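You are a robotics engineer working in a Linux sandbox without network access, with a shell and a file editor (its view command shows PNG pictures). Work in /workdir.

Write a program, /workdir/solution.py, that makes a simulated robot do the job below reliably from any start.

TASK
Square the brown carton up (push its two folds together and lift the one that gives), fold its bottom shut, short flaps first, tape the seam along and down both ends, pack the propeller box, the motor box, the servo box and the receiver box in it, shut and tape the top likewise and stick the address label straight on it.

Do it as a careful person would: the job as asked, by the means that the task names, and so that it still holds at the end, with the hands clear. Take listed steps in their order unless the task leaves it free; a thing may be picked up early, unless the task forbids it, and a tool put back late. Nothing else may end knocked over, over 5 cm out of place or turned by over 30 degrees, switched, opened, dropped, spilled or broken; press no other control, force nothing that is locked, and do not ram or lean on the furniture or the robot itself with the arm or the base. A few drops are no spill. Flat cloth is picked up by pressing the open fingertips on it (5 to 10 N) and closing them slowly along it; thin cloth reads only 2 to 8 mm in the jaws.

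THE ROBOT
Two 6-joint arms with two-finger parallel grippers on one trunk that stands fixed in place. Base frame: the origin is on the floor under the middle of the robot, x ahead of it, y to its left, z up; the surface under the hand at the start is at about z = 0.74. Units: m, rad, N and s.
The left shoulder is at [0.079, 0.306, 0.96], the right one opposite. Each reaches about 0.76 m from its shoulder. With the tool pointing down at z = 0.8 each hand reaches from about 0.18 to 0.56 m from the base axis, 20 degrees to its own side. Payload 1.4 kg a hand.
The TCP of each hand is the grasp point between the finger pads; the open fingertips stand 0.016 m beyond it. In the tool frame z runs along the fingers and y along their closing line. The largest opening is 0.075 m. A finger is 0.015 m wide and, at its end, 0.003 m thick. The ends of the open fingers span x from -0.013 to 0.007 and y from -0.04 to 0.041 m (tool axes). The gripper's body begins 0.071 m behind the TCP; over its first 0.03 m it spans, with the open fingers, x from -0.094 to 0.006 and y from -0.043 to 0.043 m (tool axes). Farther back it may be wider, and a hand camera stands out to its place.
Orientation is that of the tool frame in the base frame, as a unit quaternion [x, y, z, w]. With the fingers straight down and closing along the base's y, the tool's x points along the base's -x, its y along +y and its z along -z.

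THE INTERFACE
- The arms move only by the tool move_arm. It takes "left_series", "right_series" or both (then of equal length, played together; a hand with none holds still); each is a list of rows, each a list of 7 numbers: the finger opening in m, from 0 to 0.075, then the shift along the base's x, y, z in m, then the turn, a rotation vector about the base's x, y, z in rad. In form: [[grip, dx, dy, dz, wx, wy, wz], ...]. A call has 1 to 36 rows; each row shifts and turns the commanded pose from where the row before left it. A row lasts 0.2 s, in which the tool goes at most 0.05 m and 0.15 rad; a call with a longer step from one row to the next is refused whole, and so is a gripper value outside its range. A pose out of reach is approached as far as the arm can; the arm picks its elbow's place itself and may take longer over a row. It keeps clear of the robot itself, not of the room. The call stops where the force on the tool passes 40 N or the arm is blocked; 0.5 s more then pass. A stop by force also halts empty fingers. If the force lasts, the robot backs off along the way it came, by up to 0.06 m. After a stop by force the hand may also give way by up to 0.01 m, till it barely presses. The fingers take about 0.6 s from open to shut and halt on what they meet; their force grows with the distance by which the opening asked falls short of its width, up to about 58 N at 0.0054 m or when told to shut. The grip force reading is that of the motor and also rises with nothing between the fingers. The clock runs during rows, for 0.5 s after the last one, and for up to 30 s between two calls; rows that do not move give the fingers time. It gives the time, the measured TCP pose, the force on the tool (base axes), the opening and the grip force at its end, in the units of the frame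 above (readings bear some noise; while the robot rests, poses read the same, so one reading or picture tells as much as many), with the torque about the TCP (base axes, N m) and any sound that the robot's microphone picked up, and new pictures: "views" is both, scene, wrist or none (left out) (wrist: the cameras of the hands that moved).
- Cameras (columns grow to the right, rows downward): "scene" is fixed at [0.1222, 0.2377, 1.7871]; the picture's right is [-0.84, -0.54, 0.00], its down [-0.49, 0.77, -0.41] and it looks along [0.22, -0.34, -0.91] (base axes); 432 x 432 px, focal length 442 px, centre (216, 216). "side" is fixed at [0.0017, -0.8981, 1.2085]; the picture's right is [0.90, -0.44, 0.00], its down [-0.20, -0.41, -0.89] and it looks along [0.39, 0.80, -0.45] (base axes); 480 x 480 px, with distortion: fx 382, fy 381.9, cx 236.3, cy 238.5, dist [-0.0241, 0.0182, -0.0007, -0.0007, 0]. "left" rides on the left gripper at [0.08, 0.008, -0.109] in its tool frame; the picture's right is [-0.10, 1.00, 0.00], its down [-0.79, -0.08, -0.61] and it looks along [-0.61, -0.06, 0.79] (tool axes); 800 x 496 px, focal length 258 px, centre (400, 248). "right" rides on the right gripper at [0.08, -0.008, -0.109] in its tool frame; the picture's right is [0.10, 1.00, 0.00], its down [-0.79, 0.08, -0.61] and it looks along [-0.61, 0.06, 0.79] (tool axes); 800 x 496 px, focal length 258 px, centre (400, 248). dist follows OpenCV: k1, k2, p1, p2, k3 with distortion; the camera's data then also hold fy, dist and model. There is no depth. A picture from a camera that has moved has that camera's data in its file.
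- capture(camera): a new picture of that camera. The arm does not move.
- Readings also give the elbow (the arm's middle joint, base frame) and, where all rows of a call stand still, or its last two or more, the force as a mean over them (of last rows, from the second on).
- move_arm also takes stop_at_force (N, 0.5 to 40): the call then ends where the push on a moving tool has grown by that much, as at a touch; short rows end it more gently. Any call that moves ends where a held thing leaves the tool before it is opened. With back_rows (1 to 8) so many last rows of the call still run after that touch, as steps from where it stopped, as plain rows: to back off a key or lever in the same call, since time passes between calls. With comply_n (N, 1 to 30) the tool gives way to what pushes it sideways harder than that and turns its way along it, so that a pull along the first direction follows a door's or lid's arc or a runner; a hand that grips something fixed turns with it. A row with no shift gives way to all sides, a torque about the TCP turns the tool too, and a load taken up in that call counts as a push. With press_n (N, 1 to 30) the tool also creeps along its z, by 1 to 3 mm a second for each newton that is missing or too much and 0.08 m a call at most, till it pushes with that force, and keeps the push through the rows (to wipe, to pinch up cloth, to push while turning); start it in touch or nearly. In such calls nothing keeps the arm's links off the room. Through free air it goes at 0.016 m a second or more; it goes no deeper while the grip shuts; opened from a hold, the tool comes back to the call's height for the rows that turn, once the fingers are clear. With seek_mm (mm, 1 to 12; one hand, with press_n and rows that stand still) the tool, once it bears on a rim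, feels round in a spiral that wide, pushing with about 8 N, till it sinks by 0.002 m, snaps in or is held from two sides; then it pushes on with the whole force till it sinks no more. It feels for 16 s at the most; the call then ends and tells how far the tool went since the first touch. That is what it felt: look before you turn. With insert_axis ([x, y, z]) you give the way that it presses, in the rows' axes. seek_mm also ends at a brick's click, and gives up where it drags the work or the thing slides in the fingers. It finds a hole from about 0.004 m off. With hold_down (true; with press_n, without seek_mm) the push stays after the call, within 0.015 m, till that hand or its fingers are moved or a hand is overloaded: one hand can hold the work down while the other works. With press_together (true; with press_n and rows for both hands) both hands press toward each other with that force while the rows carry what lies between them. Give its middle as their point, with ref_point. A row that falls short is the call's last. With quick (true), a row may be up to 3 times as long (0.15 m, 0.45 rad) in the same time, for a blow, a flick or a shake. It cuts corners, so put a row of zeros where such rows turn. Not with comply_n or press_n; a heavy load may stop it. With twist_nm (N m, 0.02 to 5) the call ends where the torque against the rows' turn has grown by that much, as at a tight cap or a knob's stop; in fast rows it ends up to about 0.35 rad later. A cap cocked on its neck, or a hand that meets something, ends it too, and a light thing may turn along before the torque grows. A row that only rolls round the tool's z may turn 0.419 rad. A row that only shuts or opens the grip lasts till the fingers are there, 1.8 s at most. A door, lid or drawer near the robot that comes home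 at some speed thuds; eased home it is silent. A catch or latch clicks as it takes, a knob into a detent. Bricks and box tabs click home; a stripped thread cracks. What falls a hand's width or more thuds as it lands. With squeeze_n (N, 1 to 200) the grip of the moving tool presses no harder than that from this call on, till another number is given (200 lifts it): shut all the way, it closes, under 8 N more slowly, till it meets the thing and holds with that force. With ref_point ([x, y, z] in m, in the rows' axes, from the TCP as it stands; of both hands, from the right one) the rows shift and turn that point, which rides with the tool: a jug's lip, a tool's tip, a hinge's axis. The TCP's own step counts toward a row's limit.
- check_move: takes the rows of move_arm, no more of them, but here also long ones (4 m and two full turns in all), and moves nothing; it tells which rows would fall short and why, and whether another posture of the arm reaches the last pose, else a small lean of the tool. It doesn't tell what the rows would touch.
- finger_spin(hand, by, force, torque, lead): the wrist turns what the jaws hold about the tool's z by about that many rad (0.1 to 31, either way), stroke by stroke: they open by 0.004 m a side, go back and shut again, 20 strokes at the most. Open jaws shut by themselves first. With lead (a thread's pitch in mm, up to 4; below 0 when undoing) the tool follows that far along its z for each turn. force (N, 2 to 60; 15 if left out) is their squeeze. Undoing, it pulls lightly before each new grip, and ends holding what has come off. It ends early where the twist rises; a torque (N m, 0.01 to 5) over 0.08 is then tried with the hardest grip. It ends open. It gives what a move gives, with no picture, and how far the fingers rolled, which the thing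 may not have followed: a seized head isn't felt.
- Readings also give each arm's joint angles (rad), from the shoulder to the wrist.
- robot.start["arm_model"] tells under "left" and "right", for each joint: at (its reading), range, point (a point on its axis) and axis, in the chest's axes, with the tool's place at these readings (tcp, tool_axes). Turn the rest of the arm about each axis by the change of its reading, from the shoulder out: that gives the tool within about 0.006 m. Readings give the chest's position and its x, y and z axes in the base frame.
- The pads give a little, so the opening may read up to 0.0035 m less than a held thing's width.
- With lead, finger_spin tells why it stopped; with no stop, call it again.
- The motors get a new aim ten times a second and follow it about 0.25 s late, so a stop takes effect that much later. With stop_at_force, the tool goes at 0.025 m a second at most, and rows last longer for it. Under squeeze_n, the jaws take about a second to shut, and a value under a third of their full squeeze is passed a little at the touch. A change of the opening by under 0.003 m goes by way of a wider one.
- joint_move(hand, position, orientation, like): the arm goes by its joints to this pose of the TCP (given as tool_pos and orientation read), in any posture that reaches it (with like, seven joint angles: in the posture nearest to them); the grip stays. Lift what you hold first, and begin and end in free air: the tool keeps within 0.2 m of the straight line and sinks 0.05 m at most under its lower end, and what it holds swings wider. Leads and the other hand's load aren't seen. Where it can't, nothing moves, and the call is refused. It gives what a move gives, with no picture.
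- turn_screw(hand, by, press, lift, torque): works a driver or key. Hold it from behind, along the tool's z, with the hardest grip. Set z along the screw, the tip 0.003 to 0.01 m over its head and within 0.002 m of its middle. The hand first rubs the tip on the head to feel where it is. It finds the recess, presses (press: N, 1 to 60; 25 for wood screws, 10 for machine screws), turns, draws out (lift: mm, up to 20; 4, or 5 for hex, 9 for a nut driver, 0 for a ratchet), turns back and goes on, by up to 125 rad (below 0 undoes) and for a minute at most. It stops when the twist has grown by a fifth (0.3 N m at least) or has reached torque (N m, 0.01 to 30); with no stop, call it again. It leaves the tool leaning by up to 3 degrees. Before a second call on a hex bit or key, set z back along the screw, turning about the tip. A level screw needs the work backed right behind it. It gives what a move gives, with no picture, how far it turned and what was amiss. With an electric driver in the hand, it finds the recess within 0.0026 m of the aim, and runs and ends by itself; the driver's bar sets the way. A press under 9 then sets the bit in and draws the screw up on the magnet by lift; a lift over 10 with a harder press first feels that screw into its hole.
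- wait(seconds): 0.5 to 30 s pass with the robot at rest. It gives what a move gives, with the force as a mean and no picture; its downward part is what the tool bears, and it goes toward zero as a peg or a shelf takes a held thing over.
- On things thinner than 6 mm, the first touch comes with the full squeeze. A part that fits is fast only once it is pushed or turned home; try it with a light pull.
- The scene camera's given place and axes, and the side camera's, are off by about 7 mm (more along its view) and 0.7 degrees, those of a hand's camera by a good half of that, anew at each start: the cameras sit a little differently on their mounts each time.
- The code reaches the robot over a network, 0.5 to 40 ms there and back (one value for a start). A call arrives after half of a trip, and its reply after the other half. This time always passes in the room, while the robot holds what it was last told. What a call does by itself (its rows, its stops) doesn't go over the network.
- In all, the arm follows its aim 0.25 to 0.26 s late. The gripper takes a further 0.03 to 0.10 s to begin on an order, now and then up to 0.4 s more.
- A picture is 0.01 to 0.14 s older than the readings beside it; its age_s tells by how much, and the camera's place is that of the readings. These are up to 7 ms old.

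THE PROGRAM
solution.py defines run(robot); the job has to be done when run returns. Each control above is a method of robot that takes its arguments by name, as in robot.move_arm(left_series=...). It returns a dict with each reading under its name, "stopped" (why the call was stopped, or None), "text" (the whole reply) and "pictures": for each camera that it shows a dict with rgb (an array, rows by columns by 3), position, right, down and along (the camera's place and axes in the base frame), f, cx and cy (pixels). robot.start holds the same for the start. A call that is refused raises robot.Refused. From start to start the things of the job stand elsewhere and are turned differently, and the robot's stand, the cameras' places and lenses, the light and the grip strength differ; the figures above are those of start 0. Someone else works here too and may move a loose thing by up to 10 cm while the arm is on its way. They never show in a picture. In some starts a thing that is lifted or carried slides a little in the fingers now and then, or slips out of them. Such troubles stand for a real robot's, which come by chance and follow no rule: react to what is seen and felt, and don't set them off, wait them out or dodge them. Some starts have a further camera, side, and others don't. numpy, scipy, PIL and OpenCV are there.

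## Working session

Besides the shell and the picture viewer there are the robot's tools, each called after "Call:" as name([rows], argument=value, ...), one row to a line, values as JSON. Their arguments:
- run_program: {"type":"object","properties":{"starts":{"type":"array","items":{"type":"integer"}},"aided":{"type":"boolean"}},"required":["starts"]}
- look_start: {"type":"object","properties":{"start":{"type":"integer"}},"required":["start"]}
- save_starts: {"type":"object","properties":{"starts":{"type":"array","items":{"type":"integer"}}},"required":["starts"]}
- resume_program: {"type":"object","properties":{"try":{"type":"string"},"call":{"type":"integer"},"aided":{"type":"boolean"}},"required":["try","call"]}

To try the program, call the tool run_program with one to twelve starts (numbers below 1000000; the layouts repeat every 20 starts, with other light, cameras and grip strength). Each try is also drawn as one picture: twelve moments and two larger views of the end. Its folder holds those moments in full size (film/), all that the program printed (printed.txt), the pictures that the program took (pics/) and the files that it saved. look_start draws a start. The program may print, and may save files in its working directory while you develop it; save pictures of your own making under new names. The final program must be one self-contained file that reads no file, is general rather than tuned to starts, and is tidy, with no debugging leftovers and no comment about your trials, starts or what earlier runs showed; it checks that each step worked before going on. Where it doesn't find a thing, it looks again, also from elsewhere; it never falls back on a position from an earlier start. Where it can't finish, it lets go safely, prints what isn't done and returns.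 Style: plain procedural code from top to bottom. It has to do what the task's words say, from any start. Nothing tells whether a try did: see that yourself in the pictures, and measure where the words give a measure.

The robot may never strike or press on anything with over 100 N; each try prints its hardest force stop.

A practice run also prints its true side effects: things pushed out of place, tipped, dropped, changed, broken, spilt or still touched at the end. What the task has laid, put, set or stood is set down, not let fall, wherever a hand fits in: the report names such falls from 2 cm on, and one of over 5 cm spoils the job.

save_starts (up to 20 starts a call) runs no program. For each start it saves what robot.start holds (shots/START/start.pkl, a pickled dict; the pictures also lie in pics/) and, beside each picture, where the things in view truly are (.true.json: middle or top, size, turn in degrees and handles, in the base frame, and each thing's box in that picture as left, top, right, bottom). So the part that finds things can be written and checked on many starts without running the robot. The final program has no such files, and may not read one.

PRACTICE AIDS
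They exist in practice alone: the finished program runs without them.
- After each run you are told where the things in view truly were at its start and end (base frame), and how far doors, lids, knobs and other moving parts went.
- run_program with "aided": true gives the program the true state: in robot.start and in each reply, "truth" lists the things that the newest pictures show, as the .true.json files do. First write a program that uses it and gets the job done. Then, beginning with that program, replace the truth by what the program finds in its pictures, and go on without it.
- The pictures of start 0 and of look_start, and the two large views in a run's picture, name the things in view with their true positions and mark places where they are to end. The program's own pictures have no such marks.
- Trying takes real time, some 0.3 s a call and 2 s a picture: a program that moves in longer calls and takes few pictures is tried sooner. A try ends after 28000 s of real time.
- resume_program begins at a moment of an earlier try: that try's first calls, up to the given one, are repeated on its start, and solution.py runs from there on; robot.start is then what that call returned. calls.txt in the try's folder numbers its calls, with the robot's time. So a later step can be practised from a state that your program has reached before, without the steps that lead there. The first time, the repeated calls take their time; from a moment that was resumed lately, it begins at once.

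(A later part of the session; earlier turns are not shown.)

```bash
cd /workdir; ls; ls dev; wc -l dev/*.py; cat dev/core.py dev/cam.py
```

```text
dev
pics
runs
shots
solution.py
start0
tmp
L
V
__pycache__
body.py
cam.py
clear.py
core.py
data.py
devtools.py
dry.py
fit.py
flaps.py
handle.py
mont.py
motion.py
off.py
old
pack.py
plan.py
rd.py
rect.py
survey.py
t_box.py
t_cal.py
t_cal3.py
t_cal4.py
t_cal5.py
t_cal6.py
t_clamp.py
t_flap.py
t_flat.py
t_fric.py
t_gun.py
t_gun2.py
t_hold.py
t_lay.py
t_log.py
t_long.py
t_pack.py
t_piv.py
t_pose.py
t_pose2.py
t_pose3.py
t_prop.py
t_short.py
t_top.py
t_tum.py
t_tum2.py
t_vp.py
tape.py
tt.py
    52 dev/body.py
    32 dev/cam.py
    39 dev/clear.py
   108 dev/core.py
    47 dev/data.py
   104 dev/devtools.py
    44 dev/dry.py
   118 dev/fit.py
   101 dev/flaps.py
    97 dev/handle.py
    25 dev/mont.py
   132 dev/motion.py
     8 dev/off.py
   121 dev/pack.py
   118 dev/plan.py
    11 dev/rd.py
    25 dev/rect.py
   210 dev/survey.py
    11 dev/t_box.py
    41 dev/t_cal.py
    30 dev/t_cal3.py
    12 dev/t_cal4.py
    28 dev/t_cal5.py
     7 dev/t_cal6.py
    31 dev/t_clamp.py
    13 dev/t_flap.py
    11 dev/t_flat.py
    34 dev/t_fric.py
    22 dev/t_gun.py
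    14 dev/t_gun2.py
    34 dev/t_hold.py
    18 dev/t_lay.py
    14 dev/t_log.py
    22 dev/t_long.py
    13 dev/t_pack.py
    13 dev/t_piv.py
    24 dev/t_pose.py
    29 dev/t_pose2.py
    21 dev/t_pose3.py
    20 dev/t_prop.py
    23 dev/t_short.py
    14 dev/t_top.py
    27 dev/t_tum.py
    21 dev/t_tum2.py
    11 dev/t_vp.py
   128 dev/tape.py
    39 dev/tt.py
  2117 total
import numpy as np
import cv2
from scipy.spatial.transform import Rotation
from scipy.optimize import least_squares

TABLE = 0.74
OPEN = 0.075
HANDS = ("left", "right")
X, Y, Z = np.eye(3)
S = {}
DBG = [lambda *a: 0]


def unit(v):
    v = np.asarray(v, float)
    return v / np.linalg.norm(v)


def turn(vec):
    return cv2.Rodrigues(np.asarray(vec, float))[0]


def rot(axis, degrees):
    return turn(unit(axis) * np.radians(degrees))


def rotvec(R):
    return Rotation.from_matrix(R).as_rotvec()


def pose(p, R=np.eye(3)):
    T = np.eye(4)
    T[:3, :3] = R
    T[:3, 3] = p
    return T


def inv(T):
    return pose(-T[:3, :3].T @ T[:3, 3], T[:3, :3].T)


def apply(T, points):
    return np.asarray(points, float) @ T[:3, :3].T + T[:3, 3]


def shifted(T, d):
    return pose(T[:3, 3] + d, T[:3, :3])


def aim(z, x):
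    """Tool axes with the fingers along z and the camera side toward x."""
    z = unit(z)
    y = unit(np.cross(z, x))
    return np.column_stack([np.cross(y, z), y, z])


def blend(A, B, s):
    return pose(A[:3, 3] + s * (B[:3, 3] - A[:3, 3]), turn(s * rotvec(B[:3, :3] @ A[:3, :3].T)) @ A[:3, :3])


def apart(A, B):
    return np.linalg.norm(B[:3, 3] - A[:3, 3]), np.linalg.norm(rotvec(B[:3, :3] @ A[:3, :3].T))


BASE = {"left": np.array([0.06, 0.3, 0.96]), "right": np.array([0.06, -0.3, 0.96])}
WRIST = np.array([-0.0445, 0.0, -0.1665])
UPPER, FORE, KINK, NECK = 0.264, 0.2523, 0.2403, 0.074
LIMITS = np.array([[-2.5, 2.5], [-1.536, 2.059], [0.035, 3.054], [-1.536, 1.536], [-1.536, 1.536], [-2.059, 2.059]])


def joints(hand, T):
    """Joint angles for a tool pose, and how far (rad) they stay from their ends; below 0 it is out of reach."""
    w = apply(T, WRIST) - BASE[hand]
    yaw = np.arctan2(w[1], w[0])
    R = turn(-yaw * Z) @ T[:3, :3]
    side = np.arcsin(np.clip(R[1, 2], -1, 1))
    pitch = np.arctan2(R[0, 2], R[2, 2])
    if pitch < -0.5:
        pitch += 2 * np.pi
    local = (turn(pitch * Y) @ turn(-side * X)).T @ R
    roll = np.arctan2(local[1, 0], local[0, 0])
    r = np.hypot(w[0], w[1]) - 0.02 - NECK * np.sin(pitch)
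    h = w[2] - NECK * np.cos(pitch)
    c = (r * r + h * h - UPPER ** 2 - FORE ** 2) / (2 * UPPER * FORE)
    bend = np.arccos(np.clip(c, -1, 1))
    shoulder = np.arctan2(r, h) - np.arctan2(FORE * np.sin(bend), UPPER + FORE * np.cos(bend))
    q = np.array([yaw, shoulder, bend + KINK, pitch - shoulder - bend - KINK, side, roll])
    room = min((q - LIMITS[:, 0]).min(), (LIMITS[:, 1] - q).min(), (0.97 - c) * 2)
    return q, room


def links(hand, q):
    """Shoulder, elbow, the two wrist points and the tool pose for these joint angles."""
    Rz = turn(q[0] * Z)
    shoulder = BASE[hand] + Rz @ (0.02 * X)
    elbow = shoulder + Rz @ turn(q[1] * Y) @ (UPPER * Z)
    first = elbow + Rz @ turn((q[1] + q[2] - KINK) * Y) @ (FORE * Z)
    R = Rz @ turn((q[1] + q[2] + q[3]) * Y)
    second = first + R @ (NECK * Z)
    R = R @ turn(-q[4] * X) @ turn(q[5] * Z)
    return shoulder, elbow, first, second, pose(second - R @ WRIST, R)


def jacobian(hand, q):
    """How the TCP's place and turn change with each joint."""
    T = links(hand, q)[-1]
    near = [links(hand, q + 1e-5 * e)[-1] for e in np.eye(6)]
    return np.column_stack([np.r_[N[:3, 3] - T[:3, 3], rotvec(N[:3, :3] @ T[:3, :3].T)] / 1e-5 for N in near])
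from core import *


def view_of(picture):
    """A picture with its camera's pose as a matrix."""
    R = np.column_stack([picture["right"], picture["down"], picture["along"]])
    u, _, vt = np.linalg.svd(R)
    return dict(rgb=picture["rgb"], T=pose(picture["position"], u @ vt), f=picture["f"], fy=picture.get("fy", picture["f"]),
                c=np.array([picture["cx"], picture["cy"]]) - 0.5, dist=picture.get("dist"))


def project(view, points, T=None):
    T = view["T"] if T is None else T
    p = (np.asarray(points, float) - T[:3, 3]) @ T[:3, :3]
    n = p[..., :2] / np.maximum(p[..., 2:], 0.005)
    if view["dist"] is not None:
        r2 = np.minimum((n ** 2).sum(-1, keepdims=True), 2)
        n = n * (1 + view["dist"][0] * r2 + view["dist"][1] * r2 * r2)
    return n * [view["f"], view["fy"]] + view["c"]


def on_plane(view, pixels, height):
    n = (np.asarray(pixels, float) - view["c"]) / [view["f"], view["fy"]]
    rays = np.concatenate([n, np.ones(n.shape[:-1] + (1,))], -1) @ view["T"][:3, :3].T
    return view["T"][:3, 3] + rays * ((height - view["T"][2, 3]) / np.minimum(rays[..., 2:], -1e-3))


def sample(image, pixels):
    p = np.asarray(pixels, np.float32)
    flat = p.reshape(-1, p.shape[-2], 2) if p.ndim > 2 else p[None]
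    out = cv2.remap(image, flat[..., 0], flat[..., 1], cv2.INTER_LINEAR, borderMode=cv2.BORDER_REPLICATE)
    return out.reshape(p.shape[:-1] + image.shape[2:])
```

```bash
cd /workdir; cat dev/body.py dev/motion.py
```

```text
from cam import *


def cuboid(lo, hi):
    return np.array([[x, y, z] for x in (lo[0], hi[0]) for y in (lo[1], hi[1]) for z in (lo[2], hi[2])], float)


def barrel(a, b, radius, n=8):
    R = aim(np.subtract(b, a), [0.31, 0.52, 0.79])
    ring = radius * np.array([np.cos(t) * R[:, 0] + np.sin(t) * R[:, 1] for t in np.arange(n) * 2 * np.pi / n])
    return np.vstack([ring + a, ring + b])


def hand_parts(hand, opening):
    """Convex pieces of a hand, as corner points in the tool frame."""
    parts = []
    for s in (-1, 1):
        g = opening / 2
        parts.append(np.array([[x, s * (g + y), z] for x, y, z in (
            (0.006, 0, 0.016), (-0.011, 0, 0.016), (0.006, 0.003, 0.016), (-0.011, 0.003, 0.016), (0.006, 0.008, -0.008),
            (0.006, 0, -0.06), (0.006, 0.022, -0.06), (-0.05, 0, -0.045), (-0.05, 0.022, -0.06), (-0.05, 0, -0.06))]))
        parts.append(cuboid((-0.094, s * (g - 0.015), -0.067), (0.006, s * (g + 0.022), -0.056)))
    parts.append(cuboid((-0.078, -0.043, -0.093), (-0.011, 0.043, -0.064)))
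    parts.append(barrel((-0.0445, 0, -0.09), (-0.0445, 0, -0.2), 0.031))
    y = 0.008 if hand == "left" else -0.008
    parts.append(barrel((0.083, y, -0.112), (0.1, y, -0.134), 0.018))
    parts.append(barrel((0.09, y, -0.125), (-0.02, 0, -0.14), 0.006, 4))
    return parts


def arm_parts(hand, T, opening):
    """Convex pieces of a whole arm in the base frame, for this tool pose."""
    q = joints(hand, T)[0]
    shoulder, elbow, first, second, _ = links(hand, q)
    across = turn(q[0] * Z) @ Y
    out = -np.cross(across, unit(second - first))
    bent = elbow + 0.06 * np.cross(unit(first - elbow), across)
    return [apply(T, p) for p in hand_parts(hand, opening)] + [
        barrel(second + 0.03 * out, second + 0.078 * out, 0.033), barrel(first, second + 0.04 * out - 0.03 * unit(second - first), 0.03),
        barrel(first - 0.035 * across, first + 0.035 * across, 0.035), barrel(first, bent, 0.038),
        barrel(elbow, bent, 0.05), barrel(shoulder, elbow, 0.042)]


def paint(view, parts, grow=0, T=None):
    """The picture's mask of these convex pieces."""
    T = view["T"] if T is None else T
    mask = np.zeros(view["rgb"].shape[:2], np.uint8)
    for part in parts:
        part = part[(part - T[:3, 3]) @ T[:3, 2] > 0.015]
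        if len(part) > 2:
            cv2.fillConvexPoly(mask, cv2.convexHull(np.clip(project(view, part, T), -4000, 4000).round().astype(np.int32)), 1)
    return cv2.dilate(mask, cv2.getStructuringElement(cv2.MORPH_ELLIPSE, (2 * grow + 1,) * 2)) if grow else mask
from cam import *


class Trouble(Exception):
    """A step did not work."""


def as_read(hand, reading=None):
    r = reading or S["reading"]
    return pose(r[hand + "_tool_pos"], Rotation.from_quat(r[hand + "_orientation"]).as_matrix())


def truly(hand, T, error):
    """Where the tool is when it reads T. error holds six joint offsets and a shift."""
    return shifted(links(hand, joints(hand, T)[0] + error[:6])[-1], error[6:])


def to_read(hand, T):
    error = S["error"][hand]
    return links(hand, joints(hand, shifted(T, -error[6:]))[0] - error[:6])[-1]


def measured(hand):
    return truly(hand, as_read(hand), S["error"][hand])


def force(hand):
    return np.array(S["reading"][hand + "_force"])


def gap(hand):
    return S["reading"][hand + "_finger_gap"]


def aimed(hand):
    return truly(hand, S["sent"][hand], S["error"][hand])


def begin(robot):
    S.update(robot=robot, reading=robot.start, error={h: np.zeros(9) for h in HANDS}, grey={}, world={}, load={h: np.zeros((0, 4)) for h in HANDS})
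    S["sent"] = {h: as_read(h) for h in HANDS}
    S["grip"] = {h: min(OPEN, gap(h)) for h in HANDS}
    S["mount"] = {h: inv(as_read(h)) @ view_of(robot.start["pictures"][h])["T"] for h in HANDS}
    S["mount"].update({c: view_of(p)["T"] for c, p in robot.start["pictures"].items() if c not in HANDS})


def line(A, B, speed=0.2, spin=0.62):
    """The poses, one a row, that lead from A to B."""
    d, a = apart(A, B)
    n = max(1, int(np.ceil(max(d / (0.2 * speed), a / (0.2 * spin)) - 1e-6)))
    return [blend(A, B, (i + 1) / n) for i in range(n)]


def route(hand, stops, speed=0.2, spin=0.62):
    rows, last = [], aimed(hand)
    for T in stops:
        rows += line(last, T, speed, spin)
        last = T
    return rows


def play(paths, grips=None, **options):
    """Play one pose a row for each hand in paths. Tells whether all rows ran."""
    n = max(len(p) for p in paths.values())
    paths = {h: list(p) + [p[-1]] * (n - len(p)) for h, p in paths.items()}
    grips = {h: np.broadcast_to((grips or {}).get(h, S["grip"][h]), n) for h in paths}
    for h, path in paths.items():
        if min(joints(h, T)[1] for T in path) < -0.08:
            raise Trouble(f"the {h} hand cannot reach that far {min((joints(h, T)[1], i, len(path), list(joints(h, T)[0].round(2))) for i, T in enumerate(path))}")
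    for i in range(0, n, 36):
        series = {}
        for h, path in paths.items():
            rows, last = [], S["sent"][h]
            for T, g in zip(path[i:i + 36], grips[h][i:]):
                T = to_read(h, T)
                d, a = apart(last, T)
                T = blend(last, T, min(1, 0.0499 / (d + 1e-9), 0.1499 / (a + 1e-9)))
                rows.append([float(v) for v in (g, *(T[:3, 3] - last[:3, 3]), *rotvec(T[:3, :3] @ last[:3, :3].T))])
                last = T
            series[h + "_series"] = rows
            S["sent"][h], S["grip"][h] = last, rows[-1][0]
        S["reading"] = r = S["robot"].move_arm(**series, **options)
        if r["stopped"] or "short by" in r["text"]:
            for h in paths:
                S["sent"][h] = as_read(h)
            return False
    return True


def go(hand, *stops, grip=None, speed=0.2, spin=0.62, **options):
    return play({hand: route(hand, stops, speed, spin)}, None if grip is None else {hand: grip}, **options)


def go_both(left, right, grips=None, speed=0.2, spin=0.62, **options):
    """Take both hands through their lists of poses, in step."""
    paths, last = {h: [] for h in HANDS}, {h: aimed(h) for h in HANDS}
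    for pair in zip(left, right):
        n = max(len(line(last[h], T, speed, spin)) for h, T in zip(HANDS, pair))
        for h, T in zip(HANDS, pair):
            paths[h] += [blend(last[h], T, (i + 1) / n) for i in range(n)]
            last[h] = T
    return play(paths, grips, **options)


def settle(goals, within=0.002, tries=3):
    """Correct what the soft joints leave short of these poses. Gives each hand's lead, the shift that its aim needs."""
    for k in range(tries):
        paths = {}
        for h, T in goals.items():
            now, A = measured(h), aimed(h)
            d, a = apart(now, T)
            if a > 0.035 and k == 0:
                paths[h] = line(A, pose(A[:3, 3] + T[:3, 3] - now[:3, 3], T[:3, :3] @ now[:3, :3].T @ A[:3, :3]))
            elif d > within:
                paths[h] = line(A, shifted(A, 0.85 * (T[:3, 3] - now[:3, 3])))
        if paths:
            play(paths)
    return {h: aimed(h)[:3, 3] - T[:3, 3] for h, T in goals.items()}


def tip(point, R):
    """The tool pose that has the fingertips' middle at this point."""
    return pose(point - R @ [-0.0025, 0, 0.016], R)


STIFF = np.array([250, 250, 200, 12, 14, 9])


def bearing(hand, T, push, point=(-0.0025, 0, 0.016)):
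    """The aim that makes the soft arm stand at T while that point of the tool pushes with this force."""
    q = joints(hand, T)[0]
    return links(hand, q + jacobian(hand, q).T @ np.r_[push, np.cross(T[:3, :3] @ point, push)] / STIFF)[-1]
```

```bash
cd /workdir; cat dev/plan.py dev/handle.py dev/flaps.py
```

```text
from survey import *

MARGIN = 0.025
FINGER = np.array([[-0.0025, 0.002, 0.009, 0.008], [-0.005, 0.004, -0.005, 0.011], [-0.003, 0.006, -0.022, 0.011], [-0.022, 0.006, -0.024, 0.012],
                   *[[x, 0.01, -0.043, 0.012] for x in (-0.004, -0.022, -0.04)], *[[x, 0.008, -0.062, 0.014] for x in np.linspace(-0.085, -0.004, 5)]])
PALM = np.array([*[[x, y, -0.08, 0.021] for x in (-0.06, -0.03) for y in (-0.025, 0, 0.025)], *[[-0.0445, 0, z, 0.033] for z in (-0.11, -0.14, -0.17)],
                 [0.092, 0, -0.123, 0.027], *[[x, 0, -0.13, 0.012] for x in (0.005, 0.03, 0.055)]])
GIRTH = np.r_[0.033, 0.035, 0.035, [0.042] * 8]


def block(T, lo, hi):
    """A box to keep clear of, given by two corners in the frame T."""
    return inv(T @ pose(np.add(lo, hi) / 2)), np.abs(np.subtract(hi, lo)) / 2


def balls(hand, q, opening):
    """Middles and radii of spheres that cover the arm, the hand and what it holds."""
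    shoulder, elbow, first, second, T = links(hand, q)
    finger = FINGER + [0, opening / 2, 0, 0]
    own = np.vstack([finger, finger * [1, -1, 1, 1], PALM, S["load"][hand]])
    out = np.cross(unit(second - first), [-np.sin(q[0]), np.cos(q[0]), 0])
    arm = [second, second + 0.06 * out, (first + second) / 2, *np.linspace(first, elbow, 6), *np.linspace(elbow, shoulder, 4)[1:3]]
    return np.vstack([apply(T, own[:, :3]), arm]), np.r_[own[:, 3], GIRTH]


def gauge(hand, ignore=()):
    """A function that tells how far the arm's spheres stay from the things known, the other arm and its own upper arm."""
    blocks = [b for name, part in S["world"].items() if name not in ignore for b in part]
    frames, halves = np.array([b[0][:3] for b in blocks]), np.array([b[1] for b in blocks])
    other = HANDS[hand == "left"]
    centres, sizes = balls(other, joints(other, aimed(other))[0], gap(other))

    def distance(points, radii=None):
        d = np.abs(np.einsum("bij,pj->pbi", frames[:, :, :3], points) + frames[:, :, 3]) - halves
        d = (np.linalg.norm(np.maximum(d, 0), axis=2) + np.minimum(d.max(2), 0)).min(1)
        if radii is None:
            return d
        if other not in ignore:
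            d = np.minimum(d, (np.linalg.norm(points[:, None] - centres, axis=2) - sizes).min(1))
        upper = np.vstack([points[-3:], BASE[hand], BASE[hand] - 0.06 * Z])
        d[:-10] = np.minimum(d[:-10], np.linalg.norm(points[:-10, None] - upper, axis=2).min(1) - 0.05)
        return d - radii

    return distance


def way(hand, q0, q1, opening):
    """Joint angles that lead from q0 to q1 clear of everything, or None."""
    distance = gauge(hand)
    ends = [(p, distance(p, r)) for p, r in (balls(hand, q, opening) for q in (q0, q1))]
    lever = np.array([0.5, 0.5, 0.45, 0.25, 0.2, 0.12]) + 0.2 * bool(len(S["load"][hand]))

    def free(a, b):
        s, length = 0, np.linalg.norm((b - a) * lever) + 1e-9
        while True:
            p, r = balls(hand, a + s * (b - a), opening)
            need = np.min([d - 0.002 + 0.15 * np.linalg.norm(p - at, axis=1) for at, d in ends], 0)
            spare = (distance(p, r) - np.minimum(need, MARGIN)).min()
            if spare < 0 or s == 1:
                return spare >= 0
            s = min(1, s + (0.01 + spare) / length)

    if free(q0, q1):
        return [q0, q1]
    chance, trees, found = np.random.default_rng(0), [[[q0]], [[q1]]], []
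    for i in range(3000):
        mine, others = trees[i % 2], trees[1 - i % 2]
        q = mine[chance.integers(len(mine))][-1] + chance.normal(0, chance.uniform(0.01, 0.1), 6) / lever
        q = np.clip(q, LIMITS[:, 0] + [0, 0, 0.5, 0, 0, 0] + 0.03, LIMITS[:, 1] - 0.03)
        a, b = (min(tree, key=lambda path: np.linalg.norm((path[-1] - q) * lever)) for tree in (mine, others))
        if free(a[-1], q):
            mine.append(a + [q])
            if free(q, b[-1]):
                found.append((a + [q] + b[::-1])[::1 - 2 * (i % 2)])
        if len(found) > 3 or (found and i > 400):
            break
    if not found:
        return None
    path = min(found, key=lambda p: np.linalg.norm(np.diff(p, axis=0) * lever, axis=1).sum())
    for _ in range(2):
        path, short = [a + s * (b - a) for a, b in zip(path, path[1:]) for s in (0, 0.5)] + path[-1:], []
        while len(path) > 1:
            short.append(path[0])
            path = path[next((k for k in range(len(path) - 1, 1, -1) if free(path[0], path[k])), 1):]
        path = (short + path)[::-1]
    return path


def travel(hand, T, grip=None, pace=1):
    """Take the hand through free air to this pose."""
    q, room = joints(hand, T)
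    path = way(hand, joints(hand, aimed(hand))[0], q, max(gap(hand), grip or 0)) if room > -0.05 else None
    if path is None:
        raise Trouble(f"the {hand} hand finds no free way")
    rows = [row for a, b in zip(path, path[1:]) for row in sweep(hand, a, b, pace)]
    if not play({hand: rows}, None if grip is None else {hand: grip}):
        raise Trouble(f"the {hand} hand was stopped on its way")


def carton_blocks(F, top, near=0, far=0, left=0, right=0):
    """The walls of the carton that stands at F, and its upper flaps at these angles."""
    blocks = []
    for n, half, width, angle in ((-X, WIDE, LONG, near), (X, WIDE, LONG, far), (Y, LONG, WIDE, left), (-Y, LONG, WIDE, right)):
        H = F @ pose(half / 2 * n + top * Z, np.column_stack([n, np.cross(Z, n), Z]))
        blocks += [block(H, (0, -width / 2 - BOARD, -top), (BOARD, width / 2 + BOARD, 0)),
                   block(H @ pose([0, 0, 0], rot(Y, -angle)), (0, -width / 2, 0), (BOARD, width / 2, FLAP))]
    return blocks


def room_blocks(K):
    """The table, the robot's stand and the leaflet behind the place where the flat carton lay."""
    return [block(np.eye(4), (-1, -2, 0.5), (2, 2, TABLE)), block(np.eye(4), BEAM[0], BEAM[-1]), block(np.eye(4), (-0.08, -0.03, 0.8), (-0.015, 0.03, 1.8)),
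            block(K @ pose([0.255, 0, 0], rot(Y, 18)), (0, -0.3, 0), (0.2, 0.3, 0.36))]


def axes(azimuth, lean, roll=0):
    """Tool axes with the fingers leaning from straight down toward this azimuth. With no roll the camera is behind them."""
    return rot(Z, azimuth) @ rot(Y, -lean) @ aim(-Z, -X) @ rot(Z, roll)
from plan import *

END = LONG / 2 + BOARD


def heading(C):
    return np.arctan2(-C[0, 1], C[1, 1])


def clamp_axes(lean, pitch):
    n = rot(Y, pitch) @ Z
    b = np.radians(lean)
    return aim(n * np.sin(b) - Y * np.cos(b), n * np.cos(b) + Y * np.sin(b))


def fingertip(T):
    return apply(T, [-0.0025, 0, 0.016])


def tumble(C, spot, shut):
    """Take the carton by its ends, turn it a quarter turn away from the robot and set it down at spot (x, y, yaw)."""
    start = np.array([*C[:2, 3], heading(C)])
    R = turn(-start[2] * Z) @ C[:3, :3]
    phi = 90 * round(np.arctan2(R[0, 2], R[2, 2]) / (np.pi / 2))
    corners = cuboid((-0.0885, -END, -0.0545 if shut else -0.136), (0.0885, END, 0.136))
    grasp, push = (0.022 * Z, 14) if shut else (0 * Z, 12)
    lead, twist = np.zeros((2, 3)), np.zeros(3)

    def hands(t, lift, off=0):
        """From t = -1 to 0 the carton swings to its new yaw, from 0 to 1 it tips over."""
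        F = frame(*(start + max(t, 0) * (spot - start))[:2], np.interp(t, [-1, 0, 1], [start[2], min(start[2], spot[2]), spot[2]]))
        yaw, turned = np.degrees(heading(F)), rot(Y, phi + 90 * max(t, 0))
        middle = (lift - (corners @ turned[2]).min()) * Z + turned @ grasp
        return (F @ tip(middle + (END + 0.0045 + off) * Y, clamp_axes(33, pitch + 90 * max(t, 0))),
                tip(apply(F, middle - (END + 0.003 + off) * Y), axes(max(76, yaw + 55), min(58, 66 - yaw / 2), 80)), F[:3, 1])

    def carry(steps, force, speed):
        poses = [(bearing("left", pose(L[:3, 3] + lead[0], turn(twist) @ L[:3, :3]), -force * a), bearing("right", shifted(R, lead[1]), force * a))
                 for L, R, a in (hands(*step) for step in steps)]
        go_both(*zip(*poses), speed=speed, spin=5 * speed)
        L, R, a = hands(*steps[-1])
        miss = np.array([fingertip(T) - fingertip(measured(h)) for h, T in zip(HANDS, (L, R))])
        lead[:] += 0.6 * (miss - np.outer(miss @ a, a))
        twist[:] += 0.6 * rotvec(L[:3, :3] @ measured("left")[:3, :3].T)
        DBG[0](steps[-1], miss)
        return (miss[1] - miss[0]) @ a

    for pitch in range(122, 155, 4):
        if min(joints("left", hands(t, 0, off)[0])[1] for t, off in ((-1, 0.025), (0, 0))) > 0.1:
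            break
    S["world"]["carton"] = [block(C, corners[0], corners[-1])]
    ready = dict(zip(HANDS, hands(-1, 0, 0.025)))
    for hand in HANDS:
        travel(hand, ready[hand], OPEN * (hand == "left"))
    ahead = settle(ready)
    go_both(*[[shifted(T, ahead[h])] for h, T in zip(HANDS, hands(-1, 0, -0.003))], speed=0.04)
    carry([(-1, 0)], push, 0.04)
    carry([(-1, 0.02), (-0.5, 0.02), (0, 0.02)], push, 0.06)
    for part in np.linspace(0, 1, 10)[1:].reshape(3, 3):
        carry([(t, 0.025) for t in part], push, 0.08)
    carry([(1, 0.016)], push, 0.04)
    carry([(1, 0.007)], push, 0.04)
    carry([(1, 0.005)], 0, 0.04)
    go_both(*zip(hands(1, 0.005, 0.03)[:2]), speed=0.06)
    S["world"]["carton"] = [block(frame(*spot) @ pose(-(corners @ rot(Y, phi + 90)[2]).min() * Z, rot(Y, phi + 90)), corners[0], corners[-1])]


def pinch_pose(hand, F, top, off=0, bent=1):
    """The jaws round the upright short flap on this hand's side."""
    side, lean, slant = (1, 22, 18) if hand == "left" else (-1, 0, 38)
    return F @ pose([0, side * (LONG + BOARD) / 2, top + off] + rot(X, -lean * bent) @ (0.066 * Z), rot(X, -lean) @ axes(0, slant))


def set_square(F, top, spot):
    """Take the standing carton by its short flaps and set it down square at spot (x, y, yaw)."""
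    start = np.array([*F[:2, 3], heading(F)])
    above = {h: pinch_pose(h, F, top, 0.06, 0.3) for h in HANDS}
    for hand in HANDS:
        travel(hand, above[hand], OPEN)
    lead = settle(above)

    def hands(*steps, **options):
        go_both(*[[shifted(pinch_pose(h, frame(*(start + t * (spot - start))), top, off, bent), lead[h]) for t, off, bent in steps] for h in HANDS], **options)

    hands((0, 0, 0.3), speed=0.1)
    go("right", aimed("right"), grip=0, squeeze_n=200)
    hands((0, 0, 1), grips={"left": 0.02}, speed=0.04)
    go("left", aimed("left"), grip=0, squeeze_n=200)
    DBG[0]((0,), np.array([gap(h) for h in HANDS]))
    hands(*[(t, 0.012, 1) for t in np.linspace(0, 1, 5)], speed=0.06, spin=0.3)
    lead = settle({h: pinch_pose(h, frame(*spot), top, 0.012) for h in HANDS})
    hands((1, -0.001, 1), speed=0.04)
    DBG[0]((1,), np.array([gap(h) for h in HANDS]))
    go("left", aimed("left"), grip=0.02)
    hands((1, -0.001, 0), speed=0.04)
    hands((1, -0.001, 0), grips={h: 0.06 for h in HANDS})
    hands((1, 0.06, 0), speed=0.1)
from handle import *


def on_flap(top, n, angle, out, along, off=0):
    """The point over the flap of the wall that faces n, that far out from its hinge, and the flap's outer normal."""
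    up, normal = (rot(np.cross(n, Z), angle) @ v for v in (Z, n))
    hinge = n * (WIDE / 2, LONG / 2, 0) + (top - BOARD * abs(n[1])) * Z
    return hinge + out * up + along * np.abs(np.cross(n, Z)) + (BOARD + 0.004 + off) * normal, normal


def short_pose(hand, F, top, angle, off=0, push=0):
    at = lambda *values: np.interp(angle, [0, 45, 90, 150], values)
    if hand == "left":
        n, along, R = Y, 0, axes(at(-105, -95, -90, -90), at(55, 45, 35, 22), at(40, 20, 0, 0))
    else:
        n, along, R = -Y, -0.01, axes(at(34, 39, 44, 50), at(55, 35, 22, 5), at(80, 50, 20, 0))
    p, normal = on_flap(top, n, angle, at(0.062, 0.062, 0.06, 0.052), along, off)
    return bearing(hand, F @ tip(p, R), -push * F[:3, :3] @ normal)


def long_pose(hand, F, top, angle, off=0, push=0):
    at = lambda *values: np.interp(angle, [0, 45, 90], values)
    if hand == "left":
        n, along, R = X, 0.07, axes(at(-114, -112, -110), at(68, 60, 52), at(-80, -45, -10))
    else:
        n, along, R = -X, 0.06, axes(at(15, 35, 32), at(36, 32, 32), at(92, 100, 95))
    p, normal = on_flap(top, n, angle, 0.06, along, off)
    return bearing(hand, F @ tip(p, R), -push * F[:3, :3] @ normal)


def lying_pose(F, top, height):
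    """The right hand lies across both short flaps: its fingertips on the left one, its heel on the right one."""
    return F @ tip([-0.033, 0.062, top - 0.002 + height], axes(90, 42 - 120 * height, 180))


def hinge_pose(F, top, angle, off=0):
    """The left hand's jaws round the left edge of the far long flap, which stands at this angle."""
    return F @ pose([(WIDE + BOARD) / 2, 0, top], rot(Y, -angle)) @ pose([0, 0.103 + off, 0.06 + off / 3], axes(-90, 66))


def to_flap(hand, place, F, top):
    ready = place(hand, F, top, 0, 0.02)
    travel(hand, ready, 0)
    settle({hand: ready})


def bend(place, F, top, push, speed=0.06, **angles):
    """Take each hand named through its flap's angles."""
    paths = {h: route(h, [place(h, F, top, a, 0, push * min(1, a / 30)) for a in angles[h]], speed) for h in angles}
    play(paths)


def fold_short(F, top, most):
    """Bend the short flaps in, beyond flat as far as there is room, so that their creases set."""
    for hand in HANDS[::-1]:
        to_flap(hand, short_pose, F, top)
    bend(short_pose, F, top, 3, **{h: np.linspace(0, most[h], 10) for h in HANDS})
    S["reading"] = S["robot"].wait(seconds=10)
    bend(short_pose, F, top, 0, 0.09, **{h: np.linspace(most[h], 45, 5)[1:] for h in HANDS})
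    S["world"]["carton"] = carton_blocks(F, top, 0, 0, 60, 60)


def start_long(F, top):
    """Get the long flaps over short flaps that spring up: the right hand keeps these down till a long flap does."""
    above, ready = lying_pose(F, top, 0.1), hinge_pose(F, top, 0, 0.05)
    travel("left", ready, 0.04)
    lead = settle({"left": ready})["left"]
    go("left", shifted(hinge_pose(F, top, 0), lead), speed=0.06)
    lead = settle({"left": hinge_pose(F, top, 0)})["left"]
    go("left", aimed("left"), grip=0, squeeze_n=200)
    DBG[0]("pinched", gap("left"))
    travel("right", above, 0)
    go("right", shifted(lying_pose(F, top, 0), settle({"right": above})["right"]), speed=0.06)
    settle({"right": lying_pose(F, top, 0)})
    DBG[0]("lying")
    go("left", *[shifted(hinge_pose(F, top, a), lead) for a in (12, 24, 36, 48)], speed=0.05, spin=0.3)
    DBG[0]("half")
    go("right", lying_pose(F, top, 0.02), above, speed=0.08)
    S["world"]["carton"] = carton_blocks(F, top, 0, 48, 90, 90)
    to_flap("right", long_pose, F, top)
    bend(long_pose, F, top, 9, right=(0, 10, 20, 35, 50, 70, 90))
    DBG[0]("near")
    go("left", *[shifted(hinge_pose(F, top, a), lead) for a in (36, 24)], speed=0.08)
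    go("left", aimed("left"), aimed("left"), grip=0.03)
    go("left", hinge_pose(F, top, 24, 0.05), speed=0.08)
    S["world"]["carton"] = carton_blocks(F, top, 90, 24, 90, 90)
    to_flap("left", long_pose, F, top)
    bend(long_pose, F, top, 5, left=(20, 35, 50, 70, 90))
    DBG[0]("both")


def fold_long(F, top, hold):
    if hold:
        start_long(F, top)
    else:
        for hand in HANDS[::-1]:
            to_flap(hand, long_pose, F, top)
        bend(long_pose, F, top, 5, **{h: (0, 10, 20, 35, 50, 70, 90) for h in HANDS})
    S["reading"] = S["robot"].wait(seconds=25)
    bend(long_pose, F, top, 0, 0.09, **{h: (75, 60, 45, 30) for h in HANDS})
    S["world"]["carton"] = carton_blocks(F, top, 50, 50, 90, 90)
```

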